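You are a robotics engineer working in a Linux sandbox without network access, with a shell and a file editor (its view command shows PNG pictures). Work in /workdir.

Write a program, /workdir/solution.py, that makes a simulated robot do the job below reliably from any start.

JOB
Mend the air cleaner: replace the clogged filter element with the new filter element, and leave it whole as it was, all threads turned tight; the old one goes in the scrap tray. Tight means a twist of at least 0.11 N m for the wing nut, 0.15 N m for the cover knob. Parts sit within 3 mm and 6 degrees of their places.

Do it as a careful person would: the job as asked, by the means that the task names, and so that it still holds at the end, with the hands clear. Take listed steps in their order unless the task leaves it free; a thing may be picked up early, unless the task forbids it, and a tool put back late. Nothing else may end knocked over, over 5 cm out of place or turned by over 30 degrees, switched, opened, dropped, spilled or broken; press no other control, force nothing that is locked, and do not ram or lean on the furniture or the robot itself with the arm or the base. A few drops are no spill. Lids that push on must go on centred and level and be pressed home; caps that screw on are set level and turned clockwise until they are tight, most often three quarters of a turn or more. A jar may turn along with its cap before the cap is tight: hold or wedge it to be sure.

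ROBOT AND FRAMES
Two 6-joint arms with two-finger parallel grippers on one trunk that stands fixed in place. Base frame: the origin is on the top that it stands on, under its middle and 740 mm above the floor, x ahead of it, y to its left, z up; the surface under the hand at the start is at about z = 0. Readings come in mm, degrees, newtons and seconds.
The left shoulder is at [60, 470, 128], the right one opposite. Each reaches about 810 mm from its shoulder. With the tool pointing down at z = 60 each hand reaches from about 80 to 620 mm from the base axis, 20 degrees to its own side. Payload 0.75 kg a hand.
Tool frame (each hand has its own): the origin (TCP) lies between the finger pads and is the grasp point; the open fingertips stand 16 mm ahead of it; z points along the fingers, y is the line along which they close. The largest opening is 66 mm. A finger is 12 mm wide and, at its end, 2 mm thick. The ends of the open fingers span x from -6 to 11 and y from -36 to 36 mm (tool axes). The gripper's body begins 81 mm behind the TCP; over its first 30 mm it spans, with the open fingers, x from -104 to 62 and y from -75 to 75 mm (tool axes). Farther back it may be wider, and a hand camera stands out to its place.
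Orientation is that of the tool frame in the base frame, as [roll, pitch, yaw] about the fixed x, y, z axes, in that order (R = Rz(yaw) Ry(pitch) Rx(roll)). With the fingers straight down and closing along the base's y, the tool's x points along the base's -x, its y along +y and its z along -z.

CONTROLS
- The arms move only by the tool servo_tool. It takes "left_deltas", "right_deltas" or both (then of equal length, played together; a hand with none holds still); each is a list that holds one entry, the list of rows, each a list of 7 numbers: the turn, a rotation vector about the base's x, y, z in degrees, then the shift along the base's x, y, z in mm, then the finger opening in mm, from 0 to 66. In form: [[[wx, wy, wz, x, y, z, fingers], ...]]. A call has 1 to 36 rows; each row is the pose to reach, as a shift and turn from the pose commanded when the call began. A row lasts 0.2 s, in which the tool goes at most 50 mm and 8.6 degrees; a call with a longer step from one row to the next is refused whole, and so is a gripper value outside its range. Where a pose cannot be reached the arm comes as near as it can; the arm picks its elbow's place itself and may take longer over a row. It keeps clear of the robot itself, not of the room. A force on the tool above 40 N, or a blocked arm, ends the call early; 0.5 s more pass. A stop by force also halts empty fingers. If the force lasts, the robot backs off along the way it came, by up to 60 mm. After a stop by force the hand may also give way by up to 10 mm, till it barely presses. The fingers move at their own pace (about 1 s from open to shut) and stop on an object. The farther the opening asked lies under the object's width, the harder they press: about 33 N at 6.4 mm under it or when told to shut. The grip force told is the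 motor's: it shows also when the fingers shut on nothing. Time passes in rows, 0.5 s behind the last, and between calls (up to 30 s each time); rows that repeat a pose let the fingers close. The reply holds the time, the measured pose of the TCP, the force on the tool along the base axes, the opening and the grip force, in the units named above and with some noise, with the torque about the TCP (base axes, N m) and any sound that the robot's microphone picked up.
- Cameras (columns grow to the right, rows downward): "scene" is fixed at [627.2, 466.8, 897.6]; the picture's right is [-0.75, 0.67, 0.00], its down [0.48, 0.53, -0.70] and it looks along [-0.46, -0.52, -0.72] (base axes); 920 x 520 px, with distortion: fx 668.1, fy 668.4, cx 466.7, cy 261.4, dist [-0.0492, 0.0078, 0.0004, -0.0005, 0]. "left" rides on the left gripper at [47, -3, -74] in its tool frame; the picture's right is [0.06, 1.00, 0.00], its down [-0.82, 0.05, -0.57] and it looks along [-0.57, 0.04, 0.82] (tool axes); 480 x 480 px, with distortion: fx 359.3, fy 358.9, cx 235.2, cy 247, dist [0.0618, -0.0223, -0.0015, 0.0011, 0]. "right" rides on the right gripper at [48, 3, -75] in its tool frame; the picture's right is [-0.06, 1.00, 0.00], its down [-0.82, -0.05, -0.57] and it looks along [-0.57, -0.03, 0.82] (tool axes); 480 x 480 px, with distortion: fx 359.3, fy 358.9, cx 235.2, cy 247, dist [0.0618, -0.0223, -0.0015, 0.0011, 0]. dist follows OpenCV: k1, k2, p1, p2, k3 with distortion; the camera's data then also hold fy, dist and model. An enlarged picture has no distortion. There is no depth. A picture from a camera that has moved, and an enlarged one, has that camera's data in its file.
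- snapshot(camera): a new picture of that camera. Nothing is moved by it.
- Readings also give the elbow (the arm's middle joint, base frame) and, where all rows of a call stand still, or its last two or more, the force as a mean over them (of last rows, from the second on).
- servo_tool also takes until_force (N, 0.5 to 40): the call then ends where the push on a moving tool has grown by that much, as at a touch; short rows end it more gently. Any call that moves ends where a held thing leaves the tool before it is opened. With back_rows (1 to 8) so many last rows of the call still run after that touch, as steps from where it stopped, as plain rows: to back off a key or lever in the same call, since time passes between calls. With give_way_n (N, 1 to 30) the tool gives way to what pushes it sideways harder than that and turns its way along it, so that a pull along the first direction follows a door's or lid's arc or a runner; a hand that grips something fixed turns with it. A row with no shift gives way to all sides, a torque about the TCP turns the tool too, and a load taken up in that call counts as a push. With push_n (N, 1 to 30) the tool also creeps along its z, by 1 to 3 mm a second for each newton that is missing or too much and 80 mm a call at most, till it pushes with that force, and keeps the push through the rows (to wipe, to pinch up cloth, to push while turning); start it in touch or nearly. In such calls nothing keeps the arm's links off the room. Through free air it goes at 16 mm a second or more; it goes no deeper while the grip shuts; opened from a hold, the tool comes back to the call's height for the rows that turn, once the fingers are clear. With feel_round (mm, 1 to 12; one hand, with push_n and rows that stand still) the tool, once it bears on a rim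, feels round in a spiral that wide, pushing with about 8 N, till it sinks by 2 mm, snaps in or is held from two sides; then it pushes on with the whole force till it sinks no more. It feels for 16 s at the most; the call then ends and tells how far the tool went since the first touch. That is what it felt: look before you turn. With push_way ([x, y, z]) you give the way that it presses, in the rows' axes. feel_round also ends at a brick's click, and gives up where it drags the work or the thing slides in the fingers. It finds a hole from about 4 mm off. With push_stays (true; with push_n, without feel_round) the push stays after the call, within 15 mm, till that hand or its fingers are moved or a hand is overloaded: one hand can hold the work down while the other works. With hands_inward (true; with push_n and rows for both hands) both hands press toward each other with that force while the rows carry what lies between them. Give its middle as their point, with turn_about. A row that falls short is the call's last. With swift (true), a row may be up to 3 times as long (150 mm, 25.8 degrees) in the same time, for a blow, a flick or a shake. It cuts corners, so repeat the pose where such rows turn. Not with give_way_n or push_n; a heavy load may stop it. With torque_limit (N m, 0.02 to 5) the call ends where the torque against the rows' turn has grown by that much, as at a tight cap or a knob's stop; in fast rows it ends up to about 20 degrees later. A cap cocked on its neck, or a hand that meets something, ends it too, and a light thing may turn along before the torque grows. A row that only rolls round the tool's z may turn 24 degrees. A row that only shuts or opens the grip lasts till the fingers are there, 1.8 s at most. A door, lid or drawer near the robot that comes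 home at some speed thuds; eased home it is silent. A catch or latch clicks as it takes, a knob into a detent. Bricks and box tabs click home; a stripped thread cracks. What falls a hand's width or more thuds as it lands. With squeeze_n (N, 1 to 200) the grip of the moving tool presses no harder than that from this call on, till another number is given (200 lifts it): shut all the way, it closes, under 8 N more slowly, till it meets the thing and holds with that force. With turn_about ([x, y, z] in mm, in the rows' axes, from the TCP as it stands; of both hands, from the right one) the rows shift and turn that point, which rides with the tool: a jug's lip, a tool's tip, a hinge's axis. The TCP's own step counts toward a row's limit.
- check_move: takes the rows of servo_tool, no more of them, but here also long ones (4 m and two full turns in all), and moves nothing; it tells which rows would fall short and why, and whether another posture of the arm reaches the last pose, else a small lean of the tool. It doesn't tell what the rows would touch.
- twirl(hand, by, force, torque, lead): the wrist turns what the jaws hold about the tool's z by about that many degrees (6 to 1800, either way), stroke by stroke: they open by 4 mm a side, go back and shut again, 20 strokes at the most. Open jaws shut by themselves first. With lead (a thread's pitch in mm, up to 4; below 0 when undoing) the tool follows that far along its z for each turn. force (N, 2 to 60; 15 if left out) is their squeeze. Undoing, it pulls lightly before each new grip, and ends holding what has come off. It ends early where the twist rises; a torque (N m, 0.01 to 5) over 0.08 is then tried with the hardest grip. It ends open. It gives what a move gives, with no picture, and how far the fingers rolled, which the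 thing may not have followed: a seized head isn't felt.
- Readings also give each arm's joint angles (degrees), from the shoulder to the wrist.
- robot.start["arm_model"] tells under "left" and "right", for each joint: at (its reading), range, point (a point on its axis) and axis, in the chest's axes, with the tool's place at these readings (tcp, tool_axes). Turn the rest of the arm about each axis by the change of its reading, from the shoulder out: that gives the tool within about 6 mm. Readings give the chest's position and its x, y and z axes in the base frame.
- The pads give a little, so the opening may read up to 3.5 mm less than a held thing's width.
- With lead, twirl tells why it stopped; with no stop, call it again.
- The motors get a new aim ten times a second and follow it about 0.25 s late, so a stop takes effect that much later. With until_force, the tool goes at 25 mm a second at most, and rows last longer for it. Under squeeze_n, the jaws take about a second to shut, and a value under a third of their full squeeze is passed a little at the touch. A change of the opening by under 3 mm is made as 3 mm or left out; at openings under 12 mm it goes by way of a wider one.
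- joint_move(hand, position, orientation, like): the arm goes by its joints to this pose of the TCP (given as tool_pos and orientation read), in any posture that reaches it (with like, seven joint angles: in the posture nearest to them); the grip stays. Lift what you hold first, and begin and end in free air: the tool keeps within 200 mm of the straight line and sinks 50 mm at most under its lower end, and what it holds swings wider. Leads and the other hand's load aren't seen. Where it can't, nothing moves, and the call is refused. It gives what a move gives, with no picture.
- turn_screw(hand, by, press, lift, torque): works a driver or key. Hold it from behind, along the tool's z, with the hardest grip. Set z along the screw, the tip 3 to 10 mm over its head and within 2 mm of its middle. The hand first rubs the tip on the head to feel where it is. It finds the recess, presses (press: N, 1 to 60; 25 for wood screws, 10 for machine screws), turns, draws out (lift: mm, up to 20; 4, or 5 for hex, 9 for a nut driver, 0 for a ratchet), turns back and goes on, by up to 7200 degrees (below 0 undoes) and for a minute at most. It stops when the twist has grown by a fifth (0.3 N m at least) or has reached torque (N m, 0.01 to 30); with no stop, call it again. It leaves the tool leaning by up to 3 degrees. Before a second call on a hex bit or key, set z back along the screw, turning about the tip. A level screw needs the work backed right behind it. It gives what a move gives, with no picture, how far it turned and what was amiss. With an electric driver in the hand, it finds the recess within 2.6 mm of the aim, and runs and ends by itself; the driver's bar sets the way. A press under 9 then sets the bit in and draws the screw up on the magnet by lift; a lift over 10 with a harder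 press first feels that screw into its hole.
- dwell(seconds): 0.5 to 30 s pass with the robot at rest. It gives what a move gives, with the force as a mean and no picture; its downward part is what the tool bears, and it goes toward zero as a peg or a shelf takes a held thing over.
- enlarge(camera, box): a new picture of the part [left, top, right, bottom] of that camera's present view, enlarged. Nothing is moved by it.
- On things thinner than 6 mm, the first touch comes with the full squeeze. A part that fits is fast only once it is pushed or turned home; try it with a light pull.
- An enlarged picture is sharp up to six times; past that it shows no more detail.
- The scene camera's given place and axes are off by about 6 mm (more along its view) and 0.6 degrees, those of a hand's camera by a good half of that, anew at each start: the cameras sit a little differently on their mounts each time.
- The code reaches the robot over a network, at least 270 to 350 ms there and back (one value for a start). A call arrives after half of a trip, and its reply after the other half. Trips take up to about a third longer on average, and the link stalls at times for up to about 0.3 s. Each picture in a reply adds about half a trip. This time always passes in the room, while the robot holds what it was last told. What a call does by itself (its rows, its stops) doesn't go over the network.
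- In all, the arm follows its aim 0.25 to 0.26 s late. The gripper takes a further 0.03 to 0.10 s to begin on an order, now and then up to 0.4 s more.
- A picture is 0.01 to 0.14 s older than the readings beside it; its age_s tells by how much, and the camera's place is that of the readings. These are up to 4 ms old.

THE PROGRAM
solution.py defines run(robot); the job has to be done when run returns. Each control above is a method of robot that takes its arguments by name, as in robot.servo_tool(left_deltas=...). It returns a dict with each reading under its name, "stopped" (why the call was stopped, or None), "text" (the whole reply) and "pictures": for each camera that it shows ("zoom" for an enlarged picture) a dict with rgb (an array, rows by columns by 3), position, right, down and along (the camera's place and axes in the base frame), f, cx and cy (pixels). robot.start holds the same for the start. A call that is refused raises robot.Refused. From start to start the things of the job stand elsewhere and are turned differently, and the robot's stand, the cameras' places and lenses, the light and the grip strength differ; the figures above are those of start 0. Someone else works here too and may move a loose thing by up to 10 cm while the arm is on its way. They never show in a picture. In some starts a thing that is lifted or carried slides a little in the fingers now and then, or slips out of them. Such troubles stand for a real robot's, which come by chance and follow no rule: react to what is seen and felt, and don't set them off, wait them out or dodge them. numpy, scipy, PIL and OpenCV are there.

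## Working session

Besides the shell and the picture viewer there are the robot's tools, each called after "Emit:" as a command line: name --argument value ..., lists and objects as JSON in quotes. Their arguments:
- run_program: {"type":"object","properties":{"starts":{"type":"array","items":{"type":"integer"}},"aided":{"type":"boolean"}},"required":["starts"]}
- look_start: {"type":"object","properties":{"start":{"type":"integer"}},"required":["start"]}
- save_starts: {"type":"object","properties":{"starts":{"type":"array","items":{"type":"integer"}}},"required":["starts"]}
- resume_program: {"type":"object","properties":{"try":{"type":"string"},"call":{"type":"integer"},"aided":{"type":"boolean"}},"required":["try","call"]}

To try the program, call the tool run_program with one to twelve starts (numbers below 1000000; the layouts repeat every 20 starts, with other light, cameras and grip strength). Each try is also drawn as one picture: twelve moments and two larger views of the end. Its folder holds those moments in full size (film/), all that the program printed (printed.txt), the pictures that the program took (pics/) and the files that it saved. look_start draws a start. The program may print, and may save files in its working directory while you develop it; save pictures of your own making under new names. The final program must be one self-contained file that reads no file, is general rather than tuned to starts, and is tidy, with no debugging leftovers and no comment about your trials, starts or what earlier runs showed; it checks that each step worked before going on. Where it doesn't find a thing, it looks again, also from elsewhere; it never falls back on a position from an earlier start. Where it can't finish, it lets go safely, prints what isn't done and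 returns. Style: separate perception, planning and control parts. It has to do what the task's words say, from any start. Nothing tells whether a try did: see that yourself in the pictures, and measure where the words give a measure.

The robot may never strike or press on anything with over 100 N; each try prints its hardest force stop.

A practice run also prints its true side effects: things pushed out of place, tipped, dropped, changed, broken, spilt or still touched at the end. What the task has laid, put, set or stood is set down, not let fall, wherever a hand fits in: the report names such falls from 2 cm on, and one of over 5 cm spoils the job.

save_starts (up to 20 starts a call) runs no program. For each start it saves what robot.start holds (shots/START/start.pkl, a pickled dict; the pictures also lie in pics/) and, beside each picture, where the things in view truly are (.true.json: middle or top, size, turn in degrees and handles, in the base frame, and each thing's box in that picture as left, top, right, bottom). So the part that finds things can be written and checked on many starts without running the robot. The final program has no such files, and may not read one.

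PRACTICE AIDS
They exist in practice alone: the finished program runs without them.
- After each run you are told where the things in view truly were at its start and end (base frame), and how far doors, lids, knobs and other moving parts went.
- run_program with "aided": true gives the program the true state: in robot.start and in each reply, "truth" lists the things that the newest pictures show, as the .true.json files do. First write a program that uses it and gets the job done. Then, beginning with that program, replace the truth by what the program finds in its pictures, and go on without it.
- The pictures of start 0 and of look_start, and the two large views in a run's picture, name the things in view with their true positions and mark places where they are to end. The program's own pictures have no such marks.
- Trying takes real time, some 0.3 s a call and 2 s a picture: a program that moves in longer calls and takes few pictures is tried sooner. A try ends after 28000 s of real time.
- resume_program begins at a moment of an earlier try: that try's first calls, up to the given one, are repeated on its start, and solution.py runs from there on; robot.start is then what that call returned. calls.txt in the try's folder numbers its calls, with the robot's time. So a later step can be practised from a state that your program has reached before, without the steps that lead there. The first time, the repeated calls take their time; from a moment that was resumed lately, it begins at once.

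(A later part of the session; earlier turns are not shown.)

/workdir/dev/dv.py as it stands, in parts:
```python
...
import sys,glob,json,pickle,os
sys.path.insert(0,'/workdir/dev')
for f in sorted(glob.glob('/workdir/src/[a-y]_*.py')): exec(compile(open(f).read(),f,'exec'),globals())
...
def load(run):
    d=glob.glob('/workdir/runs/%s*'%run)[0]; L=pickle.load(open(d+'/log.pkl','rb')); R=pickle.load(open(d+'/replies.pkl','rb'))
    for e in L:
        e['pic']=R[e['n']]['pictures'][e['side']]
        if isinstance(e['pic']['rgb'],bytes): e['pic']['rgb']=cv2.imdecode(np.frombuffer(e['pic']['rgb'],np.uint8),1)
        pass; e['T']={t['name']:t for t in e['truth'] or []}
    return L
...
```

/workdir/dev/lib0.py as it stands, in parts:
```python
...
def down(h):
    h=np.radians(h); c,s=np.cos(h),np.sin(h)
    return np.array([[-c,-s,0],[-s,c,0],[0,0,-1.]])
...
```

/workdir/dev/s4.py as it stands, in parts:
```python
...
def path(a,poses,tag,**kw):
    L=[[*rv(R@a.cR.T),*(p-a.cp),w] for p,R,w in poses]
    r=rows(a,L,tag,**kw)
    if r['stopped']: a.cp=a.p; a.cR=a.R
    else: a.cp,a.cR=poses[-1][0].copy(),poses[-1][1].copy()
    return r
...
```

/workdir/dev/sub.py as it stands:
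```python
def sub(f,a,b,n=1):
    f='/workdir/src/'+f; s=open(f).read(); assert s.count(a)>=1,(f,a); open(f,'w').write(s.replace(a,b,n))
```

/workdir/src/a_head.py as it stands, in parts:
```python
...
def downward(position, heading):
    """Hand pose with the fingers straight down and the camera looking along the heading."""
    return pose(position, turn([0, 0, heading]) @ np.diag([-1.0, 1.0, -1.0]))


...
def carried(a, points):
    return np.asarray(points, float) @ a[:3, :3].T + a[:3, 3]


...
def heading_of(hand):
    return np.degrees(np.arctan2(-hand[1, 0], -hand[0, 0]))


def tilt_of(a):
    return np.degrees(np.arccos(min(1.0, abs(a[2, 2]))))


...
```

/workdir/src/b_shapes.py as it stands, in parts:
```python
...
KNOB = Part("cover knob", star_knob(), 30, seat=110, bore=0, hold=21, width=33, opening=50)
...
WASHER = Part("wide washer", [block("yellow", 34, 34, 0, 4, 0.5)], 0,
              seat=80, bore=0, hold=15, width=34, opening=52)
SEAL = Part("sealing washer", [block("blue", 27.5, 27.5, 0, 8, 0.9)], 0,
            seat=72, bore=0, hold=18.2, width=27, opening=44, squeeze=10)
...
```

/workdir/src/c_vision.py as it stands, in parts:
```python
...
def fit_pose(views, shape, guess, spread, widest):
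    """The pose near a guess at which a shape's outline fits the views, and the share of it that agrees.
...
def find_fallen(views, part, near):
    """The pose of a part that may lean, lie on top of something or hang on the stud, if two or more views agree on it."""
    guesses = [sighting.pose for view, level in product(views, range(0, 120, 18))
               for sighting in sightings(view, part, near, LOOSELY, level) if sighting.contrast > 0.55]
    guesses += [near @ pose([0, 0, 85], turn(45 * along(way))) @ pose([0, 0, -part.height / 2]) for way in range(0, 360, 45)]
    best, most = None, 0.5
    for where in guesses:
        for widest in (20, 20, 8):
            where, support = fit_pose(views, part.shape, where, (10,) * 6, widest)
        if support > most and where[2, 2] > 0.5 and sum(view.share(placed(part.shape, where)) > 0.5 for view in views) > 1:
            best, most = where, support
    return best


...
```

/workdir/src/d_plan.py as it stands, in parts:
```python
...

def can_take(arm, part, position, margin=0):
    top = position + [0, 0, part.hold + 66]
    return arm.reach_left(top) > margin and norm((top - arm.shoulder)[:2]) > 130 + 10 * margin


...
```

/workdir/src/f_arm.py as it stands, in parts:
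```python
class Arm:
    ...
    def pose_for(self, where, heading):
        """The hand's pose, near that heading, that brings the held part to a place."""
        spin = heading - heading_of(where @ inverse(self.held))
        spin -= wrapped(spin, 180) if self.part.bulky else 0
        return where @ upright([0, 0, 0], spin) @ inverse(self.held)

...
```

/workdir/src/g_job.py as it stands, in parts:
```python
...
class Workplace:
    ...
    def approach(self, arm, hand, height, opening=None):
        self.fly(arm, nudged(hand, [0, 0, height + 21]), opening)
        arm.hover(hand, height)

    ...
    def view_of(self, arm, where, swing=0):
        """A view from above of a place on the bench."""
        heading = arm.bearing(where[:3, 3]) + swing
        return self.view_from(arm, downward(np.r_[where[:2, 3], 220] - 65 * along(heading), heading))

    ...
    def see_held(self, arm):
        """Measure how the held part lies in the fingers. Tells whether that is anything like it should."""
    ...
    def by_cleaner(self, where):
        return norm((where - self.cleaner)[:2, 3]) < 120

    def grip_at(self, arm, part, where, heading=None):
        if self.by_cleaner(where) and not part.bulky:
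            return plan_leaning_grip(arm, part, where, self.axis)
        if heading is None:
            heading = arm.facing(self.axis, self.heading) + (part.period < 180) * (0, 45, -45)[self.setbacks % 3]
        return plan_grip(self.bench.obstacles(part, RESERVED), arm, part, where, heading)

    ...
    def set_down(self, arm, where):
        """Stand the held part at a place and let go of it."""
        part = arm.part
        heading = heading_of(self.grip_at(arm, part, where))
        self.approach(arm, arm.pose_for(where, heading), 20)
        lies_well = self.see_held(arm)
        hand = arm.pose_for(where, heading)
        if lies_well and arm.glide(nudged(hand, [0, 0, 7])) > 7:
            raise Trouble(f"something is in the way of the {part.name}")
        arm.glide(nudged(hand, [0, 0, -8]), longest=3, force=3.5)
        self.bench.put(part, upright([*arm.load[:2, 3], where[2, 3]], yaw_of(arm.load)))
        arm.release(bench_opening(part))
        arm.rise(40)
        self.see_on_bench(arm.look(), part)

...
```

```bash
cd /workdir/dev && cat > /tmp/e8.py <<'EOF'
import sys; sys.path.insert(0,'/workdir/dev')
from sub import sub
sub('g_job.py','''        heading = heading_of(self.grip_at(arm, part, where))
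        self.approach(arm, arm.pose_for(where, heading), 20)
        lies_well = self.see_held(arm)
        hand = arm.pose_for(where, heading)
''','''        heading = heading_of(self.grip_at(arm, part, where))
        self.approach(arm, plan_release(arm, where, heading), 20)
        lies_well = self.see_held(arm)
        hand = plan_release(arm, where, heading)
''')
sub('d_plan.py','''def can_take(''','''def plan_release(arm, where, heading):
    """The hand's pose for setting the held part down. A small part rights itself, so the hand stays upright for it."""
    hand = arm.pose_for(where, heading)
    return hand if arm.part.bulky else downward(hand[:3, 3], heading_of(hand))


def can_take(''')
sub('c_vision.py','''    best, most = None, 0.5
    for where in guesses:
        for widest in (20, 20, 8):
            where, support = fit_pose(views, part.shape, where, (10,) * 6, widest)
''','''    rocking = 10 if part.bulky else 0.5  # the lean of a small part shows too poorly
    best, most = None, 0.5
    for where in guesses:
        for widest in (20, 20, 8):
            where, support = fit_pose(views, part.shape, where, (10, 10, 10, rocking, rocking, 10), widest)
''')
sub('g_job.py','''        if self.by_cleaner(where) and not part.bulky:''','''        if self.by_cleaner(where) and not part.bulky and not arm.part:''')
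EOF
python /tmp/e8.py; cat > /tmp/t.py <<'EOF'
import sys; sys.path.insert(0,'/workdir/dev')
from dv import *
for run,lo,part in (('048_start407',797,WASHER),('049_start420',556,WASHER),('049_start420',700,SEAL),('049_start427',215,KNOB),('049_start427',640,SEAL),('049_start436',585,WASHER),('049_start436',705,SEAL),('049_start433',225,KNOB)):
    A=load(run); B=pickle.load(open('/workdir/runs/%s/bench.pkl'%run,'rb'))
    L=[e for e in A if e['n']>lo and 'views_arou' in e['by']][:3]
    e=[e for e in A if e['n']<=L[-1]['n'] and part.name in e['T']][-1]; t=e['T'][part.name]; c=carried(e['frame'],t['centre'])
    V=[view_of(e) for e in L]; w=find_fallen(V,part,B['cleaner'])
    print(run,part.name,[e['n'] for e in L],'true z',t['centre'][2],t.get('tilt'),None if w is None else (np.round(carried(w,[0,0,part.height/2])-c,1),round(w[2,3],1),round(tilt_of(w))))
EOF
python /tmp/t.py
```

```text
048_start407 wide washer [800, 803, 806] true z 2.0 0 (array([  28.3, -160.9,   13.3]), np.float64(13.3), 1)
049_start420 wide washer [564, 567, 570] true z 2.0 0 (array([-0.1,  0.8,  2.6]), np.float64(2.6), 4)
049_start420 sealing washer [704, 707, 710] true z 4.0 0 (array([-0.6,  0.5, -0.1]), np.float64(-0.1), 0)
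049_start427 cover knob [217, 235, 238] true z 23.0 0 (array([0.5, 0. , 1.3]), np.float64(13.3), 2)
049_start427 sealing washer [642, 645, 648] true z 4.0 0 (array([0.4, 0.4, 1.5]), np.float64(1.5), 1)
049_start436 wide washer [605, 608, 611] true z 2.0 0 (array([0.1, 0.2, 1.9]), np.float64(1.9), 5)
049_start436 sealing washer [725, 728, 731] true z 11.0 33 (array([ 0.1, -0.2,  0.7]), np.float64(7.7), 1)
049_start433 cover knob [260, 263, 266] true z 19.0 145 None
```

```bash
cd /workdir; ls; wc -l src/*; cat dev/build.sh; ls runs | tail -5
```

```text
__pycache__
dev
old
pics
runs
shots
solution.py
src
start0
   96 src/a_head.py
  155 src/b_shapes.py
  365 src/c_vision.py
  144 src/d_plan.py
   48 src/e_chain.py
  328 src/f_arm.py
  632 src/g_job.py
   10 src/z_run.py
 1778 total
cd /workdir; cat src/[a-y]_*.py "$@" > solution.py
048_start411
049_start420
049_start427
049_start433
049_start436
```

```bash
cd /workdir; cat src/a_head.py src/b_shapes.py src/c_vision.py
```

```text
"""Replace the clogged filter element of an air cleaner with a two-armed robot.

Lengths are in mm and angles in degrees. Poses are 4 x 4 matrices.
"""
from collections import namedtuple
from functools import partial
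from itertools import product

import cv2
import numpy as np
from scipy.optimize import least_squares
from scipy.spatial.transform import Rotation


class Trouble(Exception):
    """A step could not be done."""


# ======================================================================
# Geometry
# ======================================================================

def turn(vector):
    """Rotation matrix of a rotation vector."""
    return cv2.Rodrigues(np.radians(np.asarray(vector, float)))[0]


def turn_vector(matrix):
    return Rotation.from_matrix(matrix).as_rotvec(degrees=True)


def axes_of(directions):
    """Rotation matrix with these three rounded directions as its columns."""
    return Rotation.from_matrix(np.array(directions, float).T).as_matrix()


def pose(position=(0, 0, 0), axes=None):
    result = np.eye(4)
    result[:3, 3] = position
    if axes is not None:
        result[:3, :3] = axes
    return result


def upright(position, yaw=0.0):
    """Pose of a thing that stands level, with its long side along the yaw."""
    return pose(position, turn([0, 0, yaw]))


def downward(position, heading):
    """Hand pose with the fingers straight down and the camera looking along the heading."""
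    return pose(position, turn([0, 0, heading]) @ np.diag([-1.0, 1.0, -1.0]))


def inverse(a):
    return pose(-a[:3, 3] @ a[:3, :3], a[:3, :3].T)


def carried(a, points):
    return np.asarray(points, float) @ a[:3, :3].T + a[:3, 3]


def nudged(a, step):
    """The pose shifted by step[:3] and turned about its own origin by step[3:]."""
    step = np.asarray(step, float)
    axes = turn(step[3:]) @ a[:3, :3] if len(step) > 3 else a[:3, :3]
    return pose(a[:3, 3] + step[:3], axes)


def gap(a, b):
    """The step that takes pose a to pose b."""
    return np.r_[b[:3, 3] - a[:3, 3], turn_vector(b[:3, :3] @ a[:3, :3].T)]


def yaw_of(a):
    return np.degrees(np.arctan2(a[1, 0], a[0, 0]))


def heading_of(hand):
    return np.degrees(np.arctan2(-hand[1, 0], -hand[0, 0]))


def tilt_of(a):
    return np.degrees(np.arccos(min(1.0, abs(a[2, 2]))))


def wrapped(angle, period=360.0):
    return (angle + period / 2) % period - period / 2


def along(heading):
    return np.array([np.cos(np.radians(heading)), np.sin(np.radians(heading)), 0.0])


def norm(vector):
    return float(np.linalg.norm(vector))


# ======================================================================
# Shapes of the things: convex pieces, listed from the bottom up, with the
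# origin under the middle and x along the long side. A piece without a
# colour only hides what lies behind it.
# ======================================================================

Piece = namedtuple("Piece", "colour points")


def oval(length, width, z, centre=(0, 0)):
    """Level outline with half-round ends; a circle if length and width are equal."""
    angles = np.radians(np.r_[np.linspace(-90, 90, 17), np.linspace(90, 270, 17)])
    ends = np.repeat([1, -1], 17) * (length - width) / 2
    return np.c_[centre[0] + ends + width / 2 * np.cos(angles),
                 centre[1] + width / 2 * np.sin(angles), np.full(34, float(z))]


def oblong(length, width, z):
    return np.array([[i * length / 2, j * width / 2, z] for i, j in ((1, 1), (-1, 1), (-1, -1), (1, -1))], float)


def block(colour, length, width, low, high, bevel=0.0, outline=oval, **where):
    """A prism whose top and bottom edges are bevelled."""
    levels = ((low, bevel), (low + bevel, 0), (high - bevel, 0), (high, bevel))
    return Piece(colour, np.vstack([outline(length - 2 * cut, width - 2 * cut, z, **where) for z, cut in levels]))


def face(colour, length, width, z):
    return Piece(colour, oval(length, width, z))


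def placed(shape, where):
    return [Piece(piece.colour, carried(where, piece.points)) for piece in shape]


def plain(shape):
    return [Piece(None, piece.points) for piece in shape]


def corners_of(shape):
    return np.vstack([piece.points for piece in shape])


def middle_of(shape):
    """The point on the shape's axis at the height of what shows of it."""
    return np.array([0, 0, corners_of([piece for piece in shape if piece.colour])[:, 2].mean()])


def mirrored(piece, axis):
    return [piece, Piece(piece.colour, piece.points * (1 - 2 * np.eye(3)[axis]))]


FINGERTIPS = 16.2  # how far they stand ahead of the grasp point


def fingers(opening):
    """Both fingers in the hand's axes."""
    corners = np.array([[x, y, FINGERTIPS] for x in (5.7, -4.2) for y in (-0.1, 1.6)]
                       + [[x, y, -54] for x in (21.1, -25.5) for y in (4.9, 28.2)])
    return mirrored(Piece("black", corners + [0, opening / 2, 0]), 1)


def finger_roots(opening):
    corners = np.array([[x, y, z] for x in (24, -30) for y in (22, 60) for z in (-44, -60)])
    return mirrored(Piece(None, corners + [0, opening / 2, 0]), 1)


def element(colour):
    return [block(None, 83, 45, 0, 41), block(colour, 83, 45, 41, 46, 0.9)]


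def toppled_element():
    """The old element on its flat side."""
    shape = [block("sooty", 83, 45, 0, 5, 0.9), block("sooty", 80, 42, 5, 41), block("sooty", 83, 45, 41, 46, 0.9)]
    return placed(shape, pose([0, 23, 22.5], turn([90, 0, 0])))


def star_knob():
    levels = ((15.8, 4.4), (17.4, 7), (17.4, 18.4), (14.3, 22))
    return [block("dark grey", 18, 18, 0, 6)] + [
        Piece("dark grey", np.array([radius * along(phase + angle) + [0, 0, z]
                                     for radius, z in levels for angle in range(0, 360, 60)])) for phase in (0, 30)]


def wing_nut():
    """Its upright faces mirror what lies around, so only those that look up have a colour."""
    crest = [(4.5, 7.8), (13, 17.3), (17.7, 17.3)]
    sides, top = (np.array([[x, y, z] for x, z in profile for y in (-1.4, 1.4)])
                  for profile in (crest + [(19, 12), (7, 1)], crest))
    return ([block(None, 15.8, 15.8, 0, 7.8)] + mirrored(Piece(None, sides), 0)
            + [face("grey", 15.8, 15.8, 7.8), face("not grey", 8.8, 8.8, 7.8)] + mirrored(Piece("grey", top), 0))


PLATE = [block("green", 190, 120, 0, 10, 0.5, oblong)] + [
    block("grey", 8.7, 8.7, 10, 16.5, 0.8, centre=(i * 83.1, j * 48.1)) for i in (1, -1) for j in (1, -1)
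] + [block(None, 127, 84, 10, 30)]
STUD_TIP = 117.0
SLEEVE_TOP = 60.0
TRAY_FLOOR = 4.0


class Thing:
    """period is the turn after which it looks the same (0 if it is round); colour is what it is sought by."""

    def __init__(self, name, shape, period, colour=None):
        self.name, self.shape, self.period = name, shape, period
        self.height = corners_of(shape)[:, 2].max()
        self.colour = colour or next((piece.colour for piece in shape if piece.colour), None)


class Part(Thing):
    """A loose part of the cleaner.

    seat: the height of its underside on the cleaner; bore: how far above that its hole meets the stud;
    hold: the height of the hand above its underside; width, opening, squeeze: how it is gripped.
    """

    def __init__(self, name, shape, period, seat, bore, hold, width, opening, squeeze=200):
        super().__init__(name, shape, period)
        self.seat, self.bore, self.hold = seat, bore, hold
        self.width, self.opening, self.squeeze = width, opening, squeeze
        self.bulky = width > 40  # the fingers line up with its sides, and it blocks the hand's view


KNOB = Part("cover knob", star_knob(), 30, seat=110, bore=0, hold=21, width=33, opening=50)
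COVER = Part("cover", [block("red", 118.2, 76, 3, 49), block("red", 67.6, 52.6, 45, 84, 3.3)], 180,
             seat=26, bore=80, hold=78, width=51.5, opening=66)
NUT = Part("wing nut", wing_nut(), 180, seat=84, bore=0, hold=18.4, width=15, opening=50)
WASHER = Part("wide washer", [block("yellow", 34, 34, 0, 4, 0.5)], 0,
              seat=80, bore=0, hold=15, width=34, opening=52)
SEAL = Part("sealing washer", [block("blue", 27.5, 27.5, 0, 8, 0.9)], 0,
            seat=72, bore=0, hold=18.2, width=27, opening=44, squeeze=10)
OLD_ELEMENT = Part("clogged filter element", element("brown"), 180,
                   seat=26, bore=42, hold=53.5, width=44.6, opening=54)
NEW_ELEMENT = Part("new filter element", element("orange"), 180,
                   seat=26, bore=42, hold=53.5, width=44.6, opening=54)
TOPPLED_ELEMENT = Part(OLD_ELEMENT.name, toppled_element(), 180,
                       seat=26, bore=0, hold=47, width=45.6, opening=66)
PARTS = (KNOB, COVER, NUT, WASHER, SEAL, OLD_ELEMENT, NEW_ELEMENT, TOPPLED_ELEMENT)
SCRAP = (OLD_ELEMENT, TOPPLED_ELEMENT)  # the old element may go into the tray on its side if it has fallen over
TIGHT = {NUT: 0.11, KNOB: 0.15}  # N m
PITCH, THREAD_LENGTH = 1.05, 6.8

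SLEEVE = Thing("foam sleeve", [block(None, 96, 58, 0, 34), face("pale", 96, 58, 34), face("not pale", 85, 47, 34)], 180)
CLEANER = Thing("air cleaner", PLATE + placed(COVER.shape, pose([0, 0, COVER.seat]))
                + placed(KNOB.shape, pose([0, 0, KNOB.seat])), 180, "red")
TRAY = Thing("scrap tray", [block(None, 160, 120, 0, 30, 0, oblong), Piece("grey", oblong(158, 118, 30))], 180)
POST = Thing("post", [block(None, 90, 90, 0, 500)], 0)
RESERVED = Thing("room for the old element", plain(OLD_ELEMENT.shape), 180)


def stud(above):
    return [block(None, 6, 6, above, STUD_TIP)] if above < STUD_TIP else []


# ======================================================================
# Perception: pictures, colours and outline fits
# ======================================================================

WOOD = np.array([200.0, 170.0, 122.0])


def ramp(value, zero, one):
    return np.clip((value - zero) / (one - zero), 0, 1)


def likeness(rgb, colour):
    """How much white-balanced pixels look like one of the named colours, from 0 to 1."""
    if colour.startswith("not "):
        return 1 - likeness(rgb, colour[4:])
    red, green, blue = np.moveaxis(np.maximum(rgb, 0) + 4.0, -1, 0)
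    warm, cool = np.log(red / green), np.log(blue / green)
    if colour == "wood":
        return ramp(warm, 0.0, 0.06) * ramp(warm, 0.45, 0.35) * ramp(cool, -0.14, -0.22) * ramp(green, 40, 60)
    if colour == "pale":
        return ramp(blue, 60, 130) * ramp(cool, -0.24, -0.12)
    if colour == "green":
        return ramp(warm, 0.0, -0.14) * ramp(cool, 0.15, 0.0)
    if colour == "red":
        return ramp(warm, 0.42, 0.62) * ramp(cool + 0.1 * warm, -0.34, -0.2)
    if colour == "orange":
        return ramp(warm, 0.38, 0.55) * ramp(cool, -0.12, -0.26) * ramp(red, 70, 110)
    if colour == "brown":
        return ramp(np.abs(warm - 0.31), 0.25, 0.19) * ramp(cool + 0.3 * warm, -0.21, -0.14) * ramp(red, 210, 180)
    if colour == "yellow":
        return ramp(cool + 1.3 * np.maximum(warm, 0), -0.22, -0.32) * ramp(np.abs(warm - 0.2), 0.32, 0.25)
    if colour == "blue":
        return ramp(cool, 0.2, 0.4)
    if colour == "grey":
        return ramp(cool, -0.24, -0.12) * ramp(cool, 0.35, 0.25) * ramp(np.abs(warm), 0.2, 0.1)
    if colour == "dark grey":
        dark = np.maximum(ramp(red, 90, 70), ramp(red, 160, 120) * ramp(cool, -0.26, -0.14))
        return dark * ramp(warm, 0.55, 0.35) * ramp(warm, -0.25, -0.12)
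    if colour == "sooty":
        return np.maximum(likeness(rgb, "brown"), ramp(red, 90, 60))
    if colour == "black":
        return ramp(red, 125, 85) * ramp(warm, 0.6, 0.4) * ramp(warm, -0.25, -0.12)
    raise ValueError(colour)


class View:
    """A picture without lens distortion, balanced on the colour of the bench.

    camera is the pose that it was taken from and hidden marks the pixels that show nothing of use.
    """

    def __init__(self, picture, gains=None):
        self.focal = np.array([picture["f"], picture.get("fy", picture["f"])], float)
        self.centre = np.array([picture["cx"], picture["cy"]], float)
        self.camera = pose(picture["position"], axes_of([picture["right"], picture["down"], picture["along"]]))
        rgb = np.asarray(picture["rgb"], np.float32)
        self.size = np.array(rgb.shape[1::-1])
        self.hidden = np.zeros(rgb.shape[:2], bool)
        if np.any(picture.get("dist", 0)):
            lens = np.array([[self.focal[0], 0, self.centre[0]], [0, self.focal[1], self.centre[1]], [0, 0, 1]])
            x, y = cv2.initUndistortRectifyMap(lens, np.array(picture["dist"], float), None, lens,
                                               tuple(self.size), cv2.CV_32FC1)
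            rgb = cv2.remap(rgb, x, y, cv2.INTER_CUBIC, borderMode=cv2.BORDER_REPLICATE)
            self.hidden = (x < 0) | (y < 0) | (x > self.size[0] - 1) | (y > self.size[1] - 1)
        self.gains = self._balance(rgb, gains)
        self.rgb = rgb * self.gains.astype(np.float32)
        self._likeness = {}

    @staticmethod
    def _balance(rgb, earlier):
        pixels = np.maximum(rgb[::3, ::3].reshape(-1, 3), 1)
        warm, cool = np.log(pixels[:, 0] / pixels[:, 1]), np.log(pixels[:, 2] / pixels[:, 1])
        wood = (warm > 0.03) & (warm < 0.32) & (cool < -0.17) & (cool > -0.55) & (pixels[:, 1] > 80)
        if wood.mean() < 0.08:
            return np.ones(3) if earlier is None else earlier
        return WOOD / np.median(pixels[wood], axis=0)

    def likeness(self, colour):
        if colour not in self._likeness:
            self._likeness[colour] = likeness(self.rgb, colour).astype(np.float32) * ~self.hidden
        return self._likeness[colour]

    def pixels(self, points):
        """Where points show."""
        points = (np.atleast_2d(points) - self.camera[:3, 3]) @ self.camera[:3, :3]
        return np.clip(points[:, :2] / np.maximum(points[:, 2:], 1.0) * self.focal + self.centre, -2000, 2000)

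    def on_level(self, pixels, z):
        """The points at height z that the pixels show."""
        pixels = np.atleast_2d(pixels)
        rays = np.c_[(pixels - self.centre) / self.focal, np.ones(len(pixels))] @ self.camera[:3, :3].T
        return self.camera[:3, 3] + rays * ((z - self.camera[2, 3]) / np.minimum(rays[:, 2], -1e-3))[:, None]

    def scale(self, point):
        """Pixels for one mm at a point."""
        return self.focal[0] / max(1.0, (point - self.camera[:3, 3]) @ self.camera[:3, 2])

    def paint(self, pieces, margin=0, box=None):
        """Picture of the number of the piece that each pixel shows, with -1 for none."""
        low, high = (np.zeros(2, int), self.size) if box is None else box
        canvas = np.full((high - low)[::-1], -1, np.int16)
        for number, piece in enumerate(pieces):
            hull = cv2.convexHull(np.round((self.pixels(piece.points) - low) * 8).astype(np.int32))
            cv2.fillConvexPoly(canvas, hull, number, shift=3)
            if margin:
                cv2.polylines(canvas, [hull], True, number, 2 * margin, shift=3)
        return canvas

    def share(self, pieces):
        """How much of the outline around the coloured pieces is in view."""
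        hull = cv2.convexHull(self.pixels(corners_of([p for p in pieces if p.colour])).astype(np.float32))[:, 0]
        hull = np.vstack([hull, hull[:1]])
        marks = np.r_[0, np.cumsum(np.linalg.norm(np.diff(hull, axis=0), axis=1))]
        outline = np.array([np.interp(np.linspace(0, marks[-1], 100), marks, column) for column in hull.T]).T
        x, y = np.clip(np.round(outline).astype(int) + 1, 0, self.size + 1).T
        return float(np.mean(~np.pad(self.hidden, 1, constant_values=True)[y, x]))

    def hide(self, pieces, margin=3):
        self.hidden = self.hidden | (self.paint(pieces, margin) >= 0)
        self._likeness = {}


Edges = namedtuple("Edges", "piece start end share normal pixel")


def visible_edges(view, pieces):
    """Points along the outlines of the coloured pieces where two colours should meet."""
    canvas = view.paint(pieces)
    canvas[view.hidden] = len(pieces)
    canvas = np.pad(canvas, 1, constant_values=len(pieces))
    colours = np.array([piece.colour or "" for piece in pieces] + ["hidden", "bench"])
    found = []
    for number in np.flatnonzero(colours[:-2] != ""):
        corners = view.pixels(pieces[number].points)
        start = cv2.convexHull(corners.astype(np.float32), returnPoints=False)[:, 0]
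        end = np.roll(start, -1)
        sides = corners[end] - corners[start]
        lengths = np.maximum(np.linalg.norm(sides, axis=1), 1e-6)
        marks = np.r_[0, np.cumsum(lengths)]
        spots = np.arange(0, marks[-1] - 0.01, np.clip(marks[-1] / 120, 2, 6))
        side = np.searchsorted(marks, spots, side="right") - 1
        share = (spots - marks[side]) / lengths[side]
        normal = sides[side][:, ::-1] * [1, -1] / lengths[side][:, None]
        pixel = corners[start[side]] + sides[side] * share[:, None]
        keep = np.ones(len(spots), bool)
        for offset in (-3, -1.5, 1.5, 3.5):
            x, y = np.clip(np.round(pixel + normal * offset).astype(int) + 1, 0, view.size + 1).T
            shown = canvas[y, x]
            same = colours[shown] == pieces[number].colour
            keep &= same if offset < 0 else ~same & (shown < number)
        found.append([column[keep] for column in
                      (np.full(len(spots), number), start[side], end[side], share, normal, pixel)])
    return Edges(*(np.concatenate(column) for column in zip(*found)))


def edge_offsets(view, pieces, edges, reach):
    """How far along its normal each edge point truly lies; NaN where no such edge shows."""
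    steps = np.arange(-reach - 4, reach + 4.01, 0.5)
    lines = edges.pixel[:, None] + edges.normal[:, None] * steps[:, None]
    sideways = (edges.normal[:, ::-1] * [1, -1])[:, None]
    profile = np.mean([cv2.remap(view.rgb, (lines + k * sideways).astype(np.float32), None, cv2.INTER_LINEAR,
                                 borderMode=cv2.BORDER_REPLICATE) for k in (-1, 0, 1)], axis=0)
    inside = np.zeros(profile.shape[:2])
    for number in np.unique(edges.piece):
        rows = edges.piece == number
        inside[rows] = likeness(profile[rows], pieces[number].colour)
    total = np.cumsum(inside, axis=1)
    middle = np.arange(8, len(steps) - 8)
    contrast = (total[:, middle - 1] - total[:, middle - 7] - total[:, middle + 6] + total[:, middle]) / 6
    best = np.argmax(contrast - 0.25 * (steps[middle] / reach) ** 2, axis=1)
    rows = np.arange(len(best))
    window = profile[rows[:, None], middle[best][:, None] + np.arange(-5, 6)]
    change = window[:, 0] - window[:, -1]
    share = np.einsum("nkc,nc->nk", window - window[:, -1:], change) / (np.sum(change ** 2, axis=1)[:, None] + 1)
    offset = steps[middle[best]] + (np.clip(share, 0, 1).sum(axis=1) - 5.5) / 2
    return np.where(contrast[rows, best] > 0.4, offset, np.nan)


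def outline_offsets(view, scene, values, reach):
    """How far off the outline of scene(values) is at points along it, and how each value moves it there."""
    pieces = scene(values)
    edges = visible_edges(view, pieces)
    if len(edges.piece) < 12:
        return np.zeros(0), np.zeros((0, len(values)))
    first = np.cumsum([0] + [len(piece.points) for piece in pieces])[edges.piece]

    def outward(trial):
        corners = view.pixels(corners_of(scene(trial)))
        share = edges.share[:, None]
        pixel = corners[first + edges.start] * (1 - share) + corners[first + edges.end] * share
        return np.sum((pixel - edges.pixel) * edges.normal, axis=1)

    slopes = np.array([outward(values + 0.05 * step) / 0.05 for step in np.eye(len(values))]).T
    return edge_offsets(view, pieces, edges, reach), slopes


def fit_outlines(views, scene, spread, reaches):
    """The values for which the pieces scene(values) match the pictures, and the share of the outline that agrees.

    spread is the expected size of each value and reaches are the search widths of the rounds in pixels.
    """
    spread, values, support = np.asarray(spread, float), np.zeros(len(spread)), 0.0
    for reach in reaches:
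        offsets, slopes = map(np.concatenate, zip(*(outline_offsets(view, scene, values, reach) for view in views)))
        seen = np.isfinite(offsets)
        if seen.sum() < 10:
            return values, 0.0
        offsets, slopes = offsets[seen], slopes[seen]
        step, misses = np.zeros(len(values)), offsets
        for scale in np.geomspace(reach, 0.25 + reach / 8, 6):
            weights = 1 / (1 + (misses / scale) ** 2) ** 2
            normal = slopes.T * weights @ slopes + np.diag(spread ** -2)
            step = np.linalg.solve(normal, slopes.T * weights @ offsets - values / spread ** 2)
            misses = offsets - slopes @ step
        values, support = values + step, float(np.sum(np.abs(misses) < 1.5) / len(seen))
    return values, support


def fit_pose(views, shape, guess, spread, widest):
    """The pose near a guess at which a shape's outline fits the views, and the share of it that agrees.

    spread is the doubt in the guess, along and about its own axes.
    """
    middle = pose(middle_of(shape))

    def moved(step):
        return guess @ middle @ pose(step[:3], turn(step[3:])) @ inverse(middle)

    step, support = fit_outlines(views, lambda step: placed(shape, moved(step)), spread, np.geomspace(widest, 2, 5))
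    return moved(step), support


def window(image, low, high):
    """A part of an image, black beyond its borders."""
    shift = np.array([[1.0, 0, -low[0]], [0, 1, -low[1]]])
    return cv2.warpAffine(image, shift, tuple(int(size) for size in high - low), flags=cv2.INTER_NEAREST)


Match = namedtuple("Match", "merit contrast shift")


def best_match(view, pieces, reach):
    """The pixel shift at which the pieces' colours stand out best from their surroundings.

    The contrast is 1 at best. For the merit, what is hidden counts neither for nor against.
    """
    corners = view.pixels(corners_of(pieces))
    band = int(np.clip(np.ptp(corners, axis=0).min() / 12, 3, 14))
    low = np.maximum(corners.min(axis=0).astype(int) - band - 1, -reach - band)
    high = np.minimum(corners.max(axis=0).astype(int) + band + 2, view.size + reach + band)
    if np.any(high - low < 3):
        return Match(0.0, 0.0, np.zeros(2))
    colours = np.array([piece.colour or "" for piece in pieces] + ["bench"])
    canvas = view.paint(pieces, box=(low, high))
    seen = window((~view.hidden).astype(np.float32), low - reach, high + reach)

    def total(image, mask):
        return cv2.matchTemplate(image, mask.astype(np.float32), cv2.TM_CCORR)

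    gain, shown, area = np.zeros((2 * reach + 1,) * 2), np.zeros((2 * reach + 1,) * 2), 1
    for colour in sorted({name for name in colours[:-1] if name and not name.startswith("not ")}):
        inside = (colours == colour)[canvas]
        around = (cv2.dilate(inside.astype(np.uint8), np.ones((2 * band + 1,) * 2)) > 0) & ~inside
        around &= (colours != "")[canvas]
        like = window(view.likeness(colour), low - reach, high + reach)
        visible = total(seen, inside)
        gain += total(like, inside) - visible * total(like, around) / (total(seen, around) + 5)
        shown += visible
        area += inside.sum()
    merit = (gain - 0.4 * shown) / area
    best = np.unravel_index(np.argmax(merit), merit.shape)
    return Match(merit[best], float(gain[best] / max(shown[best], 0.3 * area)), np.array(best[::-1], float) - reach)


Sighting = namedtuple("Sighting", "pose contrast support share")
RESTING = (5, 5, 1, 0.3, 0.3, 6)
LOOSELY = (10, 10, 10, 3, 3, 6)


def locate(view, shape, guess, radius, period=0, spread=RESTING):
    """Sighting of a shape within radius of the guess, and at any turn within the period.

    It is first shifted on its level till the colours agree. Then its outline is fitted.
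    """
    step = min(period / 6, 4 if shape is NUT.shape else 12)  # the nut's wings are thin
    where, middle = guess, middle_of(shape)
    coarse = np.arange(-period / 2, period / 2, step) if period else [0]
    for yaws, within in ((coarse, radius), (step * np.array([-0.6, -0.3, 0, 0.3, 0.6]) if period else [0], radius / 4)):
        centre = carried(where, middle)
        reach = int(min(within * view.scale(centre), 150)) + 2
        trials = [where @ upright([0, 0, 0], yaw) for yaw in yaws]
        match, where = max(((best_match(view, placed(shape, trial), reach), trial) for trial in trials),
                           key=lambda pair: pair[0].merit)
        if match.contrast < 0.3:
            return Sighting(guess, match.contrast, 0.0, 0.0)
        where = nudged(where, view.on_level(view.pixels(centre) + match.shift, centre[2])[0] - centre)
    widest = np.clip(np.ptp(view.pixels(corners_of(placed(shape, where))), axis=0).max() / 16, 3, 20)
    where, support = fit_pose([view], shape, where, spread, widest)
    pieces = placed(shape, where)
    return Sighting(where, best_match(view, pieces, 1).contrast, support, view.share(pieces))


def patches(view, thing, level):
    """Places on a level where a patch of a thing's colour and of about its size shows."""
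    coloured = [piece for piece in thing.shape if piece.colour == thing.colour]
    middle = middle_of(coloured)
    mask = cv2.morphologyEx((view.likeness(thing.colour) > 0.5).astype(np.uint8), cv2.MORPH_CLOSE, np.ones((3, 3)))
    _, _, boxes, centres = cv2.connectedComponentsWithStats(mask)
    found = []
    for area, centre in zip(boxes[1:, cv2.CC_STAT_AREA], centres[1:]):
        place = view.on_level(centre, level + middle[2])[0] - middle
        if area >= 20 and norm(place) < 650:
            if 0.25 < area / max(1, np.sum(view.paint(placed(coloured, pose(place))) >= 0)) < 2.5:
                found.append(place)
    return found


def sightings(view, thing, near, spread, level=0):
    """Sightings of whatever might be a thing on a level, anywhere in the view; the nearest first."""
    places = patches(view, thing, level)
    if near is not None:
        places.sort(key=lambda place: norm(place - near[:3, 3]))
    radius = np.ptp(corners_of(thing.shape)[:, 1]) / 2
    for place in places[:8]:
        yield locate(view, thing.shape, upright(place, 0 if near is None else yaw_of(near)), radius, thing.period, spread)


def find(view, thing, near=None, spread=RESTING):
    """The pose of a thing that stands on the bench anywhere in the view, or None."""
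    for sighting in sightings(view, thing, near, spread):
        if sighting.contrast > 0.65 and sighting.support > 0.7 and sighting.share > (0.6 if thing is TRAY else 0.75):
            return sighting.pose
    return None


def find_fallen(views, part, near):
    """The pose of a part that may lean, lie on top of something or hang on the stud, if two or more views agree on it."""
    guesses = [sighting.pose for view, level in product(views, range(0, 120, 18))
               for sighting in sightings(view, part, near, LOOSELY, level) if sighting.contrast > 0.55]
    guesses += [near @ pose([0, 0, 85], turn(45 * along(way))) @ pose([0, 0, -part.height / 2]) for way in range(0, 360, 45)]
    rocking = 10 if part.bulky else 0.5  # the lean of a small part shows too poorly
    best, most = None, 0.5
    for where in guesses:
        for widest in (20, 20, 8):
            where, support = fit_pose(views, part.shape, where, (10, 10, 10, rocking, rocking, 10), widest)
        if support > most and where[2, 2] > 0.5 and sum(view.share(placed(part.shape, where)) > 0.5 for view in views) > 1:
            best, most = where, support
    return best


def lies_flat(where):
    return where[2, 3] < 8 and tilt_of(where) < 4


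def convincing(sighting):
    return sighting.support > (0.55 if sighting.contrast > 0.5 else 0.75)


def fit_mount(view, told, opening):
    """The camera's true pose on the hand, from where the fingers show."""
    step, _ = fit_outlines([view], lambda step: placed(fingers(opening), view.camera @ inverse(nudged(told, step))),
                           [3, 3, 3, 0.3, 0.3, 0.3], (25, 25, 12, 6, 3, 2))
    return nudged(told, step)
```

```bash
cd /workdir; cat src/d_plan.py src/e_chain.py
```

```text
# ======================================================================
# Planning: free room on the bench
# ======================================================================

CELL = 5
CORNER = np.array([-300, -750])
TALL = 500.0


def hand_boxes(opening):
    """The room that a hand needs: least x, greatest x, half width (hand's axes) and height of the underside."""
    return [(-10, 10, opening / 2 + 8, -17), (-17, 15, opening / 2 + 18, 5), (-28, 24, opening / 2 + 34, 30),
            (20, 85, 32, 55), (-108, 60, 78, 76)]


def spiral(count):
    """The sideways offset of each further try at a hole."""
    return 0.8 * np.sqrt(count) * along(137.5 * count)


def bench_opening(part):
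    return min(66.0, part.width + 24)


class Bench:
    """The poses of the things on the bench, and a map of where bare wood has been seen."""

    def __init__(self):
        self.cells = np.moveaxis(np.mgrid[:200, :300], 0, -1) * CELL + CORNER
        self.bare = np.zeros(self.cells.shape[:2], bool)
        self.covered, self.blocked = np.zeros_like(self.bare), np.zeros_like(self.bare)
        self.places = {}

    def _cells_under(self, view, mask):
        """The cells that the marked pixels of a view show, without specks."""
        points = np.c_[self.cells.reshape(-1, 2), np.zeros(self.bare.size)]
        pixels = view.pixels(points).astype(np.float32).reshape(self.cells.shape)
        marked = cv2.remap(mask.astype(np.float32), pixels, None, cv2.INTER_LINEAR) > 0.5
        steep = np.linalg.norm(self.cells - view.camera[:2, 3], axis=2) < 1.8 * view.camera[2, 3]
        return cv2.morphologyEx((marked & steep).astype(np.uint8), cv2.MORPH_OPEN, np.ones((3, 3))) > 0

    def _footprint(self, points):
        mask = np.zeros(self.bare.shape, np.uint8)
        cv2.fillConvexPoly(mask, cv2.convexHull(np.round((points[:, :2] - CORNER)[:, ::-1] / CELL).astype(np.int32)), 1)
        return mask

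    def _pieces(self, without=()):
        return [piece for thing, where in self.places.items() if thing not in without
                for piece in placed(thing.shape, where)]

    def add_view(self, view):
        self.bare |= self._cells_under(view, view.likeness("wood")) & ~self.blocked

    def block(self, cells):
        self.blocked |= cells
        self.bare &= ~cells

    def surprises(self, view, position):
        """The cells around a position that were bare but now show something that is not on the map."""
        unknown = (view.likeness("wood") < 0.5) & ~view.hidden & (view.paint(self._pieces([RESERVED]), 10) < 0)
        return self._cells_under(view, unknown) & self.bare & (np.linalg.norm(self.cells - position[:2], axis=2) < 120)

    def put(self, thing, where):
        """Note where a thing has been seen, if it has. The bench counts as bare under it and right around it."""
        if where is not None:
            self.places[thing] = where
            self.covered |= cv2.dilate(self._footprint(carried(where, corners_of(thing.shape))), np.ones((9, 9))) > 0

    def obstacles(self, *without):
        """Points (x, y, height) of the things. Where no bare wood has been seen, something tall is taken to stand."""
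        bare = cv2.morphologyEx((self.bare | self.covered).astype(np.uint8), cv2.MORPH_CLOSE, np.ones((7, 7)))
        heights = np.where(bare, 0.0, TALL)
        for piece in self._pieces(without):
            heights = np.maximum(heights, self._footprint(piece.points) * piece.points[:, 2].max())
        return np.c_[self.cells[heights > 0], heights[heights > 0]]


def clearance(obstacles, hand, boxes):
    """The least sideways distance from the boxes of a hand to what stands higher than their undersides."""
    near = obstacles[np.abs(obstacles[:, :2] - hand[:2, 3]).max(axis=1) < 180]
    x, y = ((near[:, :2] - hand[:2, 3]) @ hand[:2, :2]).T
    return min(np.min(np.maximum.reduce([low - x, x - high, np.abs(y) - half])[near[:, 2] > hand[2, 3] + underside],
                      initial=60.0) for low, high, half, underside in boxes)


def plan_grip(obstacles, arm, part, where, wanted):
    """The hand's pose for a part at that place: as clear as can be, and near the wanted heading."""
    foot = where @ upright([0, 0, 0], -yaw_of(where)) if part.bulky and tilt_of(where) > 4 else pose(where[:3, 3])
    headings = yaw_of(where) + np.array([0, 180]) if part.period >= 180 else wanted + np.arange(-90, 91, 15)
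    hands = [foot @ downward([0, 0, part.hold], heading) for heading in headings]
    return max((hand for hand in hands if abs(arm.twist(hand)) < 160), key=lambda hand: (
        min(15.0, clearance(obstacles, hand, hand_boxes(bench_opening(part))))
        - abs(wrapped(heading_of(hand) - wanted)) / 30))


def plan_leaning_grip(arm, part, where, stud_foot):
    """The hand's pose for a small part close to the cleaner: it leans away, so that the gripper clears the stud."""
    tips = where[:3, 3] + [0, 0, part.hold - FINGERTIPS + 1.5]
    x, y, _ = stud_foot - tips
    heading = arm.facing(tips, yaw_of(where) if part is NUT else np.degrees(np.arctan2(y, x)))
    lean = np.copysign(22, along(heading) @ (tips - stud_foot))
    return downward(tips, heading) @ pose(axes=turn([0, lean, 0])) @ pose([0, 0, -FINGERTIPS])


def backed_off(hand, part, distance):
    """The pose from which the hand comes to a grip: along the sides of a bulky part, else from straight above."""
    return hand @ pose([0, 0, -distance]) if part.bulky else nudged(hand, [0, 0, distance])


def plan_release(arm, where, heading):
    """The hand's pose for setting the held part down. A small part rights itself, so the hand stays upright for it."""
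    hand = arm.pose_for(where, heading)
    return hand if arm.part.bulky else downward(hand[:3, 3], heading_of(hand))


def can_take(arm, part, position, margin=0):
    top = position + [0, 0, part.hold + 66]
    return arm.reach_left(top) > margin and norm((top - arm.shoulder)[:2]) > 130 + 10 * margin


def plan_place(obstacles, arms, part, heading, near):
    """A roomy place for a part, close to a point, where each of the arms can take it."""
    length, width, _ = np.ptp(corners_of(part.shape), axis=0)
    room = 60 if part.height > 60 else 35
    outline = [(-length / 2, length / 2, width / 2, -TALL)]
    positions = np.array([[x, y, 0.0] for x in range(40, 500, 10) for y in range(-400, 401, 10)])
    best, best_score = None, -np.inf
    for position in positions[np.argsort(np.linalg.norm(positions - near, axis=1))]:
        distance = norm(position - near)
        if -distance < best_score:
            break
        if not all(can_take(arm, part, position, 8) for arm in arms):
            continue
        hands = [downward(position + [0, 0, part.hold], arm.facing(position, heading)) for arm in arms]
        free = min(clearance(obstacles, hand, hand_boxes(bench_opening(part))) for hand in hands)
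        apart = clearance(obstacles, hands[0], outline)
        score = 20 * min(0, free - 15) + 8 * min(0, apart - room) - distance
        if free > 0 and apart > 8 and score > best_score:
            best, best_score = upright(position, heading), score
    if best is None:
        raise Trouble(f"there is no room for the {part.name}")
    return best


# ======================================================================
# Control: one arm
# ======================================================================

JOINTS = [0, 1, 3, 4, 5, 6]  # those of the readings that move
SWING, SHOULDER, ELBOW, WRIST = 0, 1, 2, [3, 4, 5]
PADS = pose([3.0, 0, 0])  # the middle of the pads in the tool's axes; "hand" poses are those of this point


class Chain:
    """Kinematics of one arm."""

    def __init__(self, start, side):
        model = start["arm_model"][side]
        chest = pose(start["chest position"], axes_of(start["chest axes"]))
        self.zero = np.array(model["at"])[JOINTS]
        self.low, self.high = np.array(model["range"])[JOINTS].T
        self.points = carried(chest, np.array(model["point"])[JOINTS])
        self.axes = np.array(model["axis"])[JOINTS] @ chest[:3, :3].T
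        self.axes /= np.linalg.norm(self.axes, axis=1, keepdims=True)
        self.hand = chest @ pose(model["tcp"], axes_of(model["tool_axes"])) @ PADS
        self.span = norm(self.points[2] - self.points[1]) + norm(self.points[4] - self.points[2])
        self.hand_length = norm(self.hand[:3, 3] - self.points[4])

    def forward(self, angles):
        """The hand's pose, and its step for one degree of each joint."""
        link, axes, points = np.eye(4), [], []
        for axis, point, angle in zip(self.axes, self.points, angles - self.zero):
            axes.append(link[:3, :3] @ axis)
            points.append(carried(link, point))
            spin = turn(axis * angle)
            link = link @ pose(point - spin @ point, spin)
        hand = link @ self.hand
        shifts = np.radians(np.cross(axes, hand[:3, 3] - np.array(points)))
        return hand, np.vstack([shifts.T, np.array(axes).T])

    def solve(self, hand, guess):
        """Joint angles near the guess for a hand pose."""
        angles = np.array(guess, float)
        for _ in range(30):
            reached, slopes = self.forward(angles)
            step = np.linalg.lstsq(slopes, gap(reached, hand), rcond=1e-6)[0]
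            angles += step * min(1.0, 20 / (np.abs(step).max() + 1e-9))
            if np.abs(step).max() < 1e-3:
                break
        return angles
```

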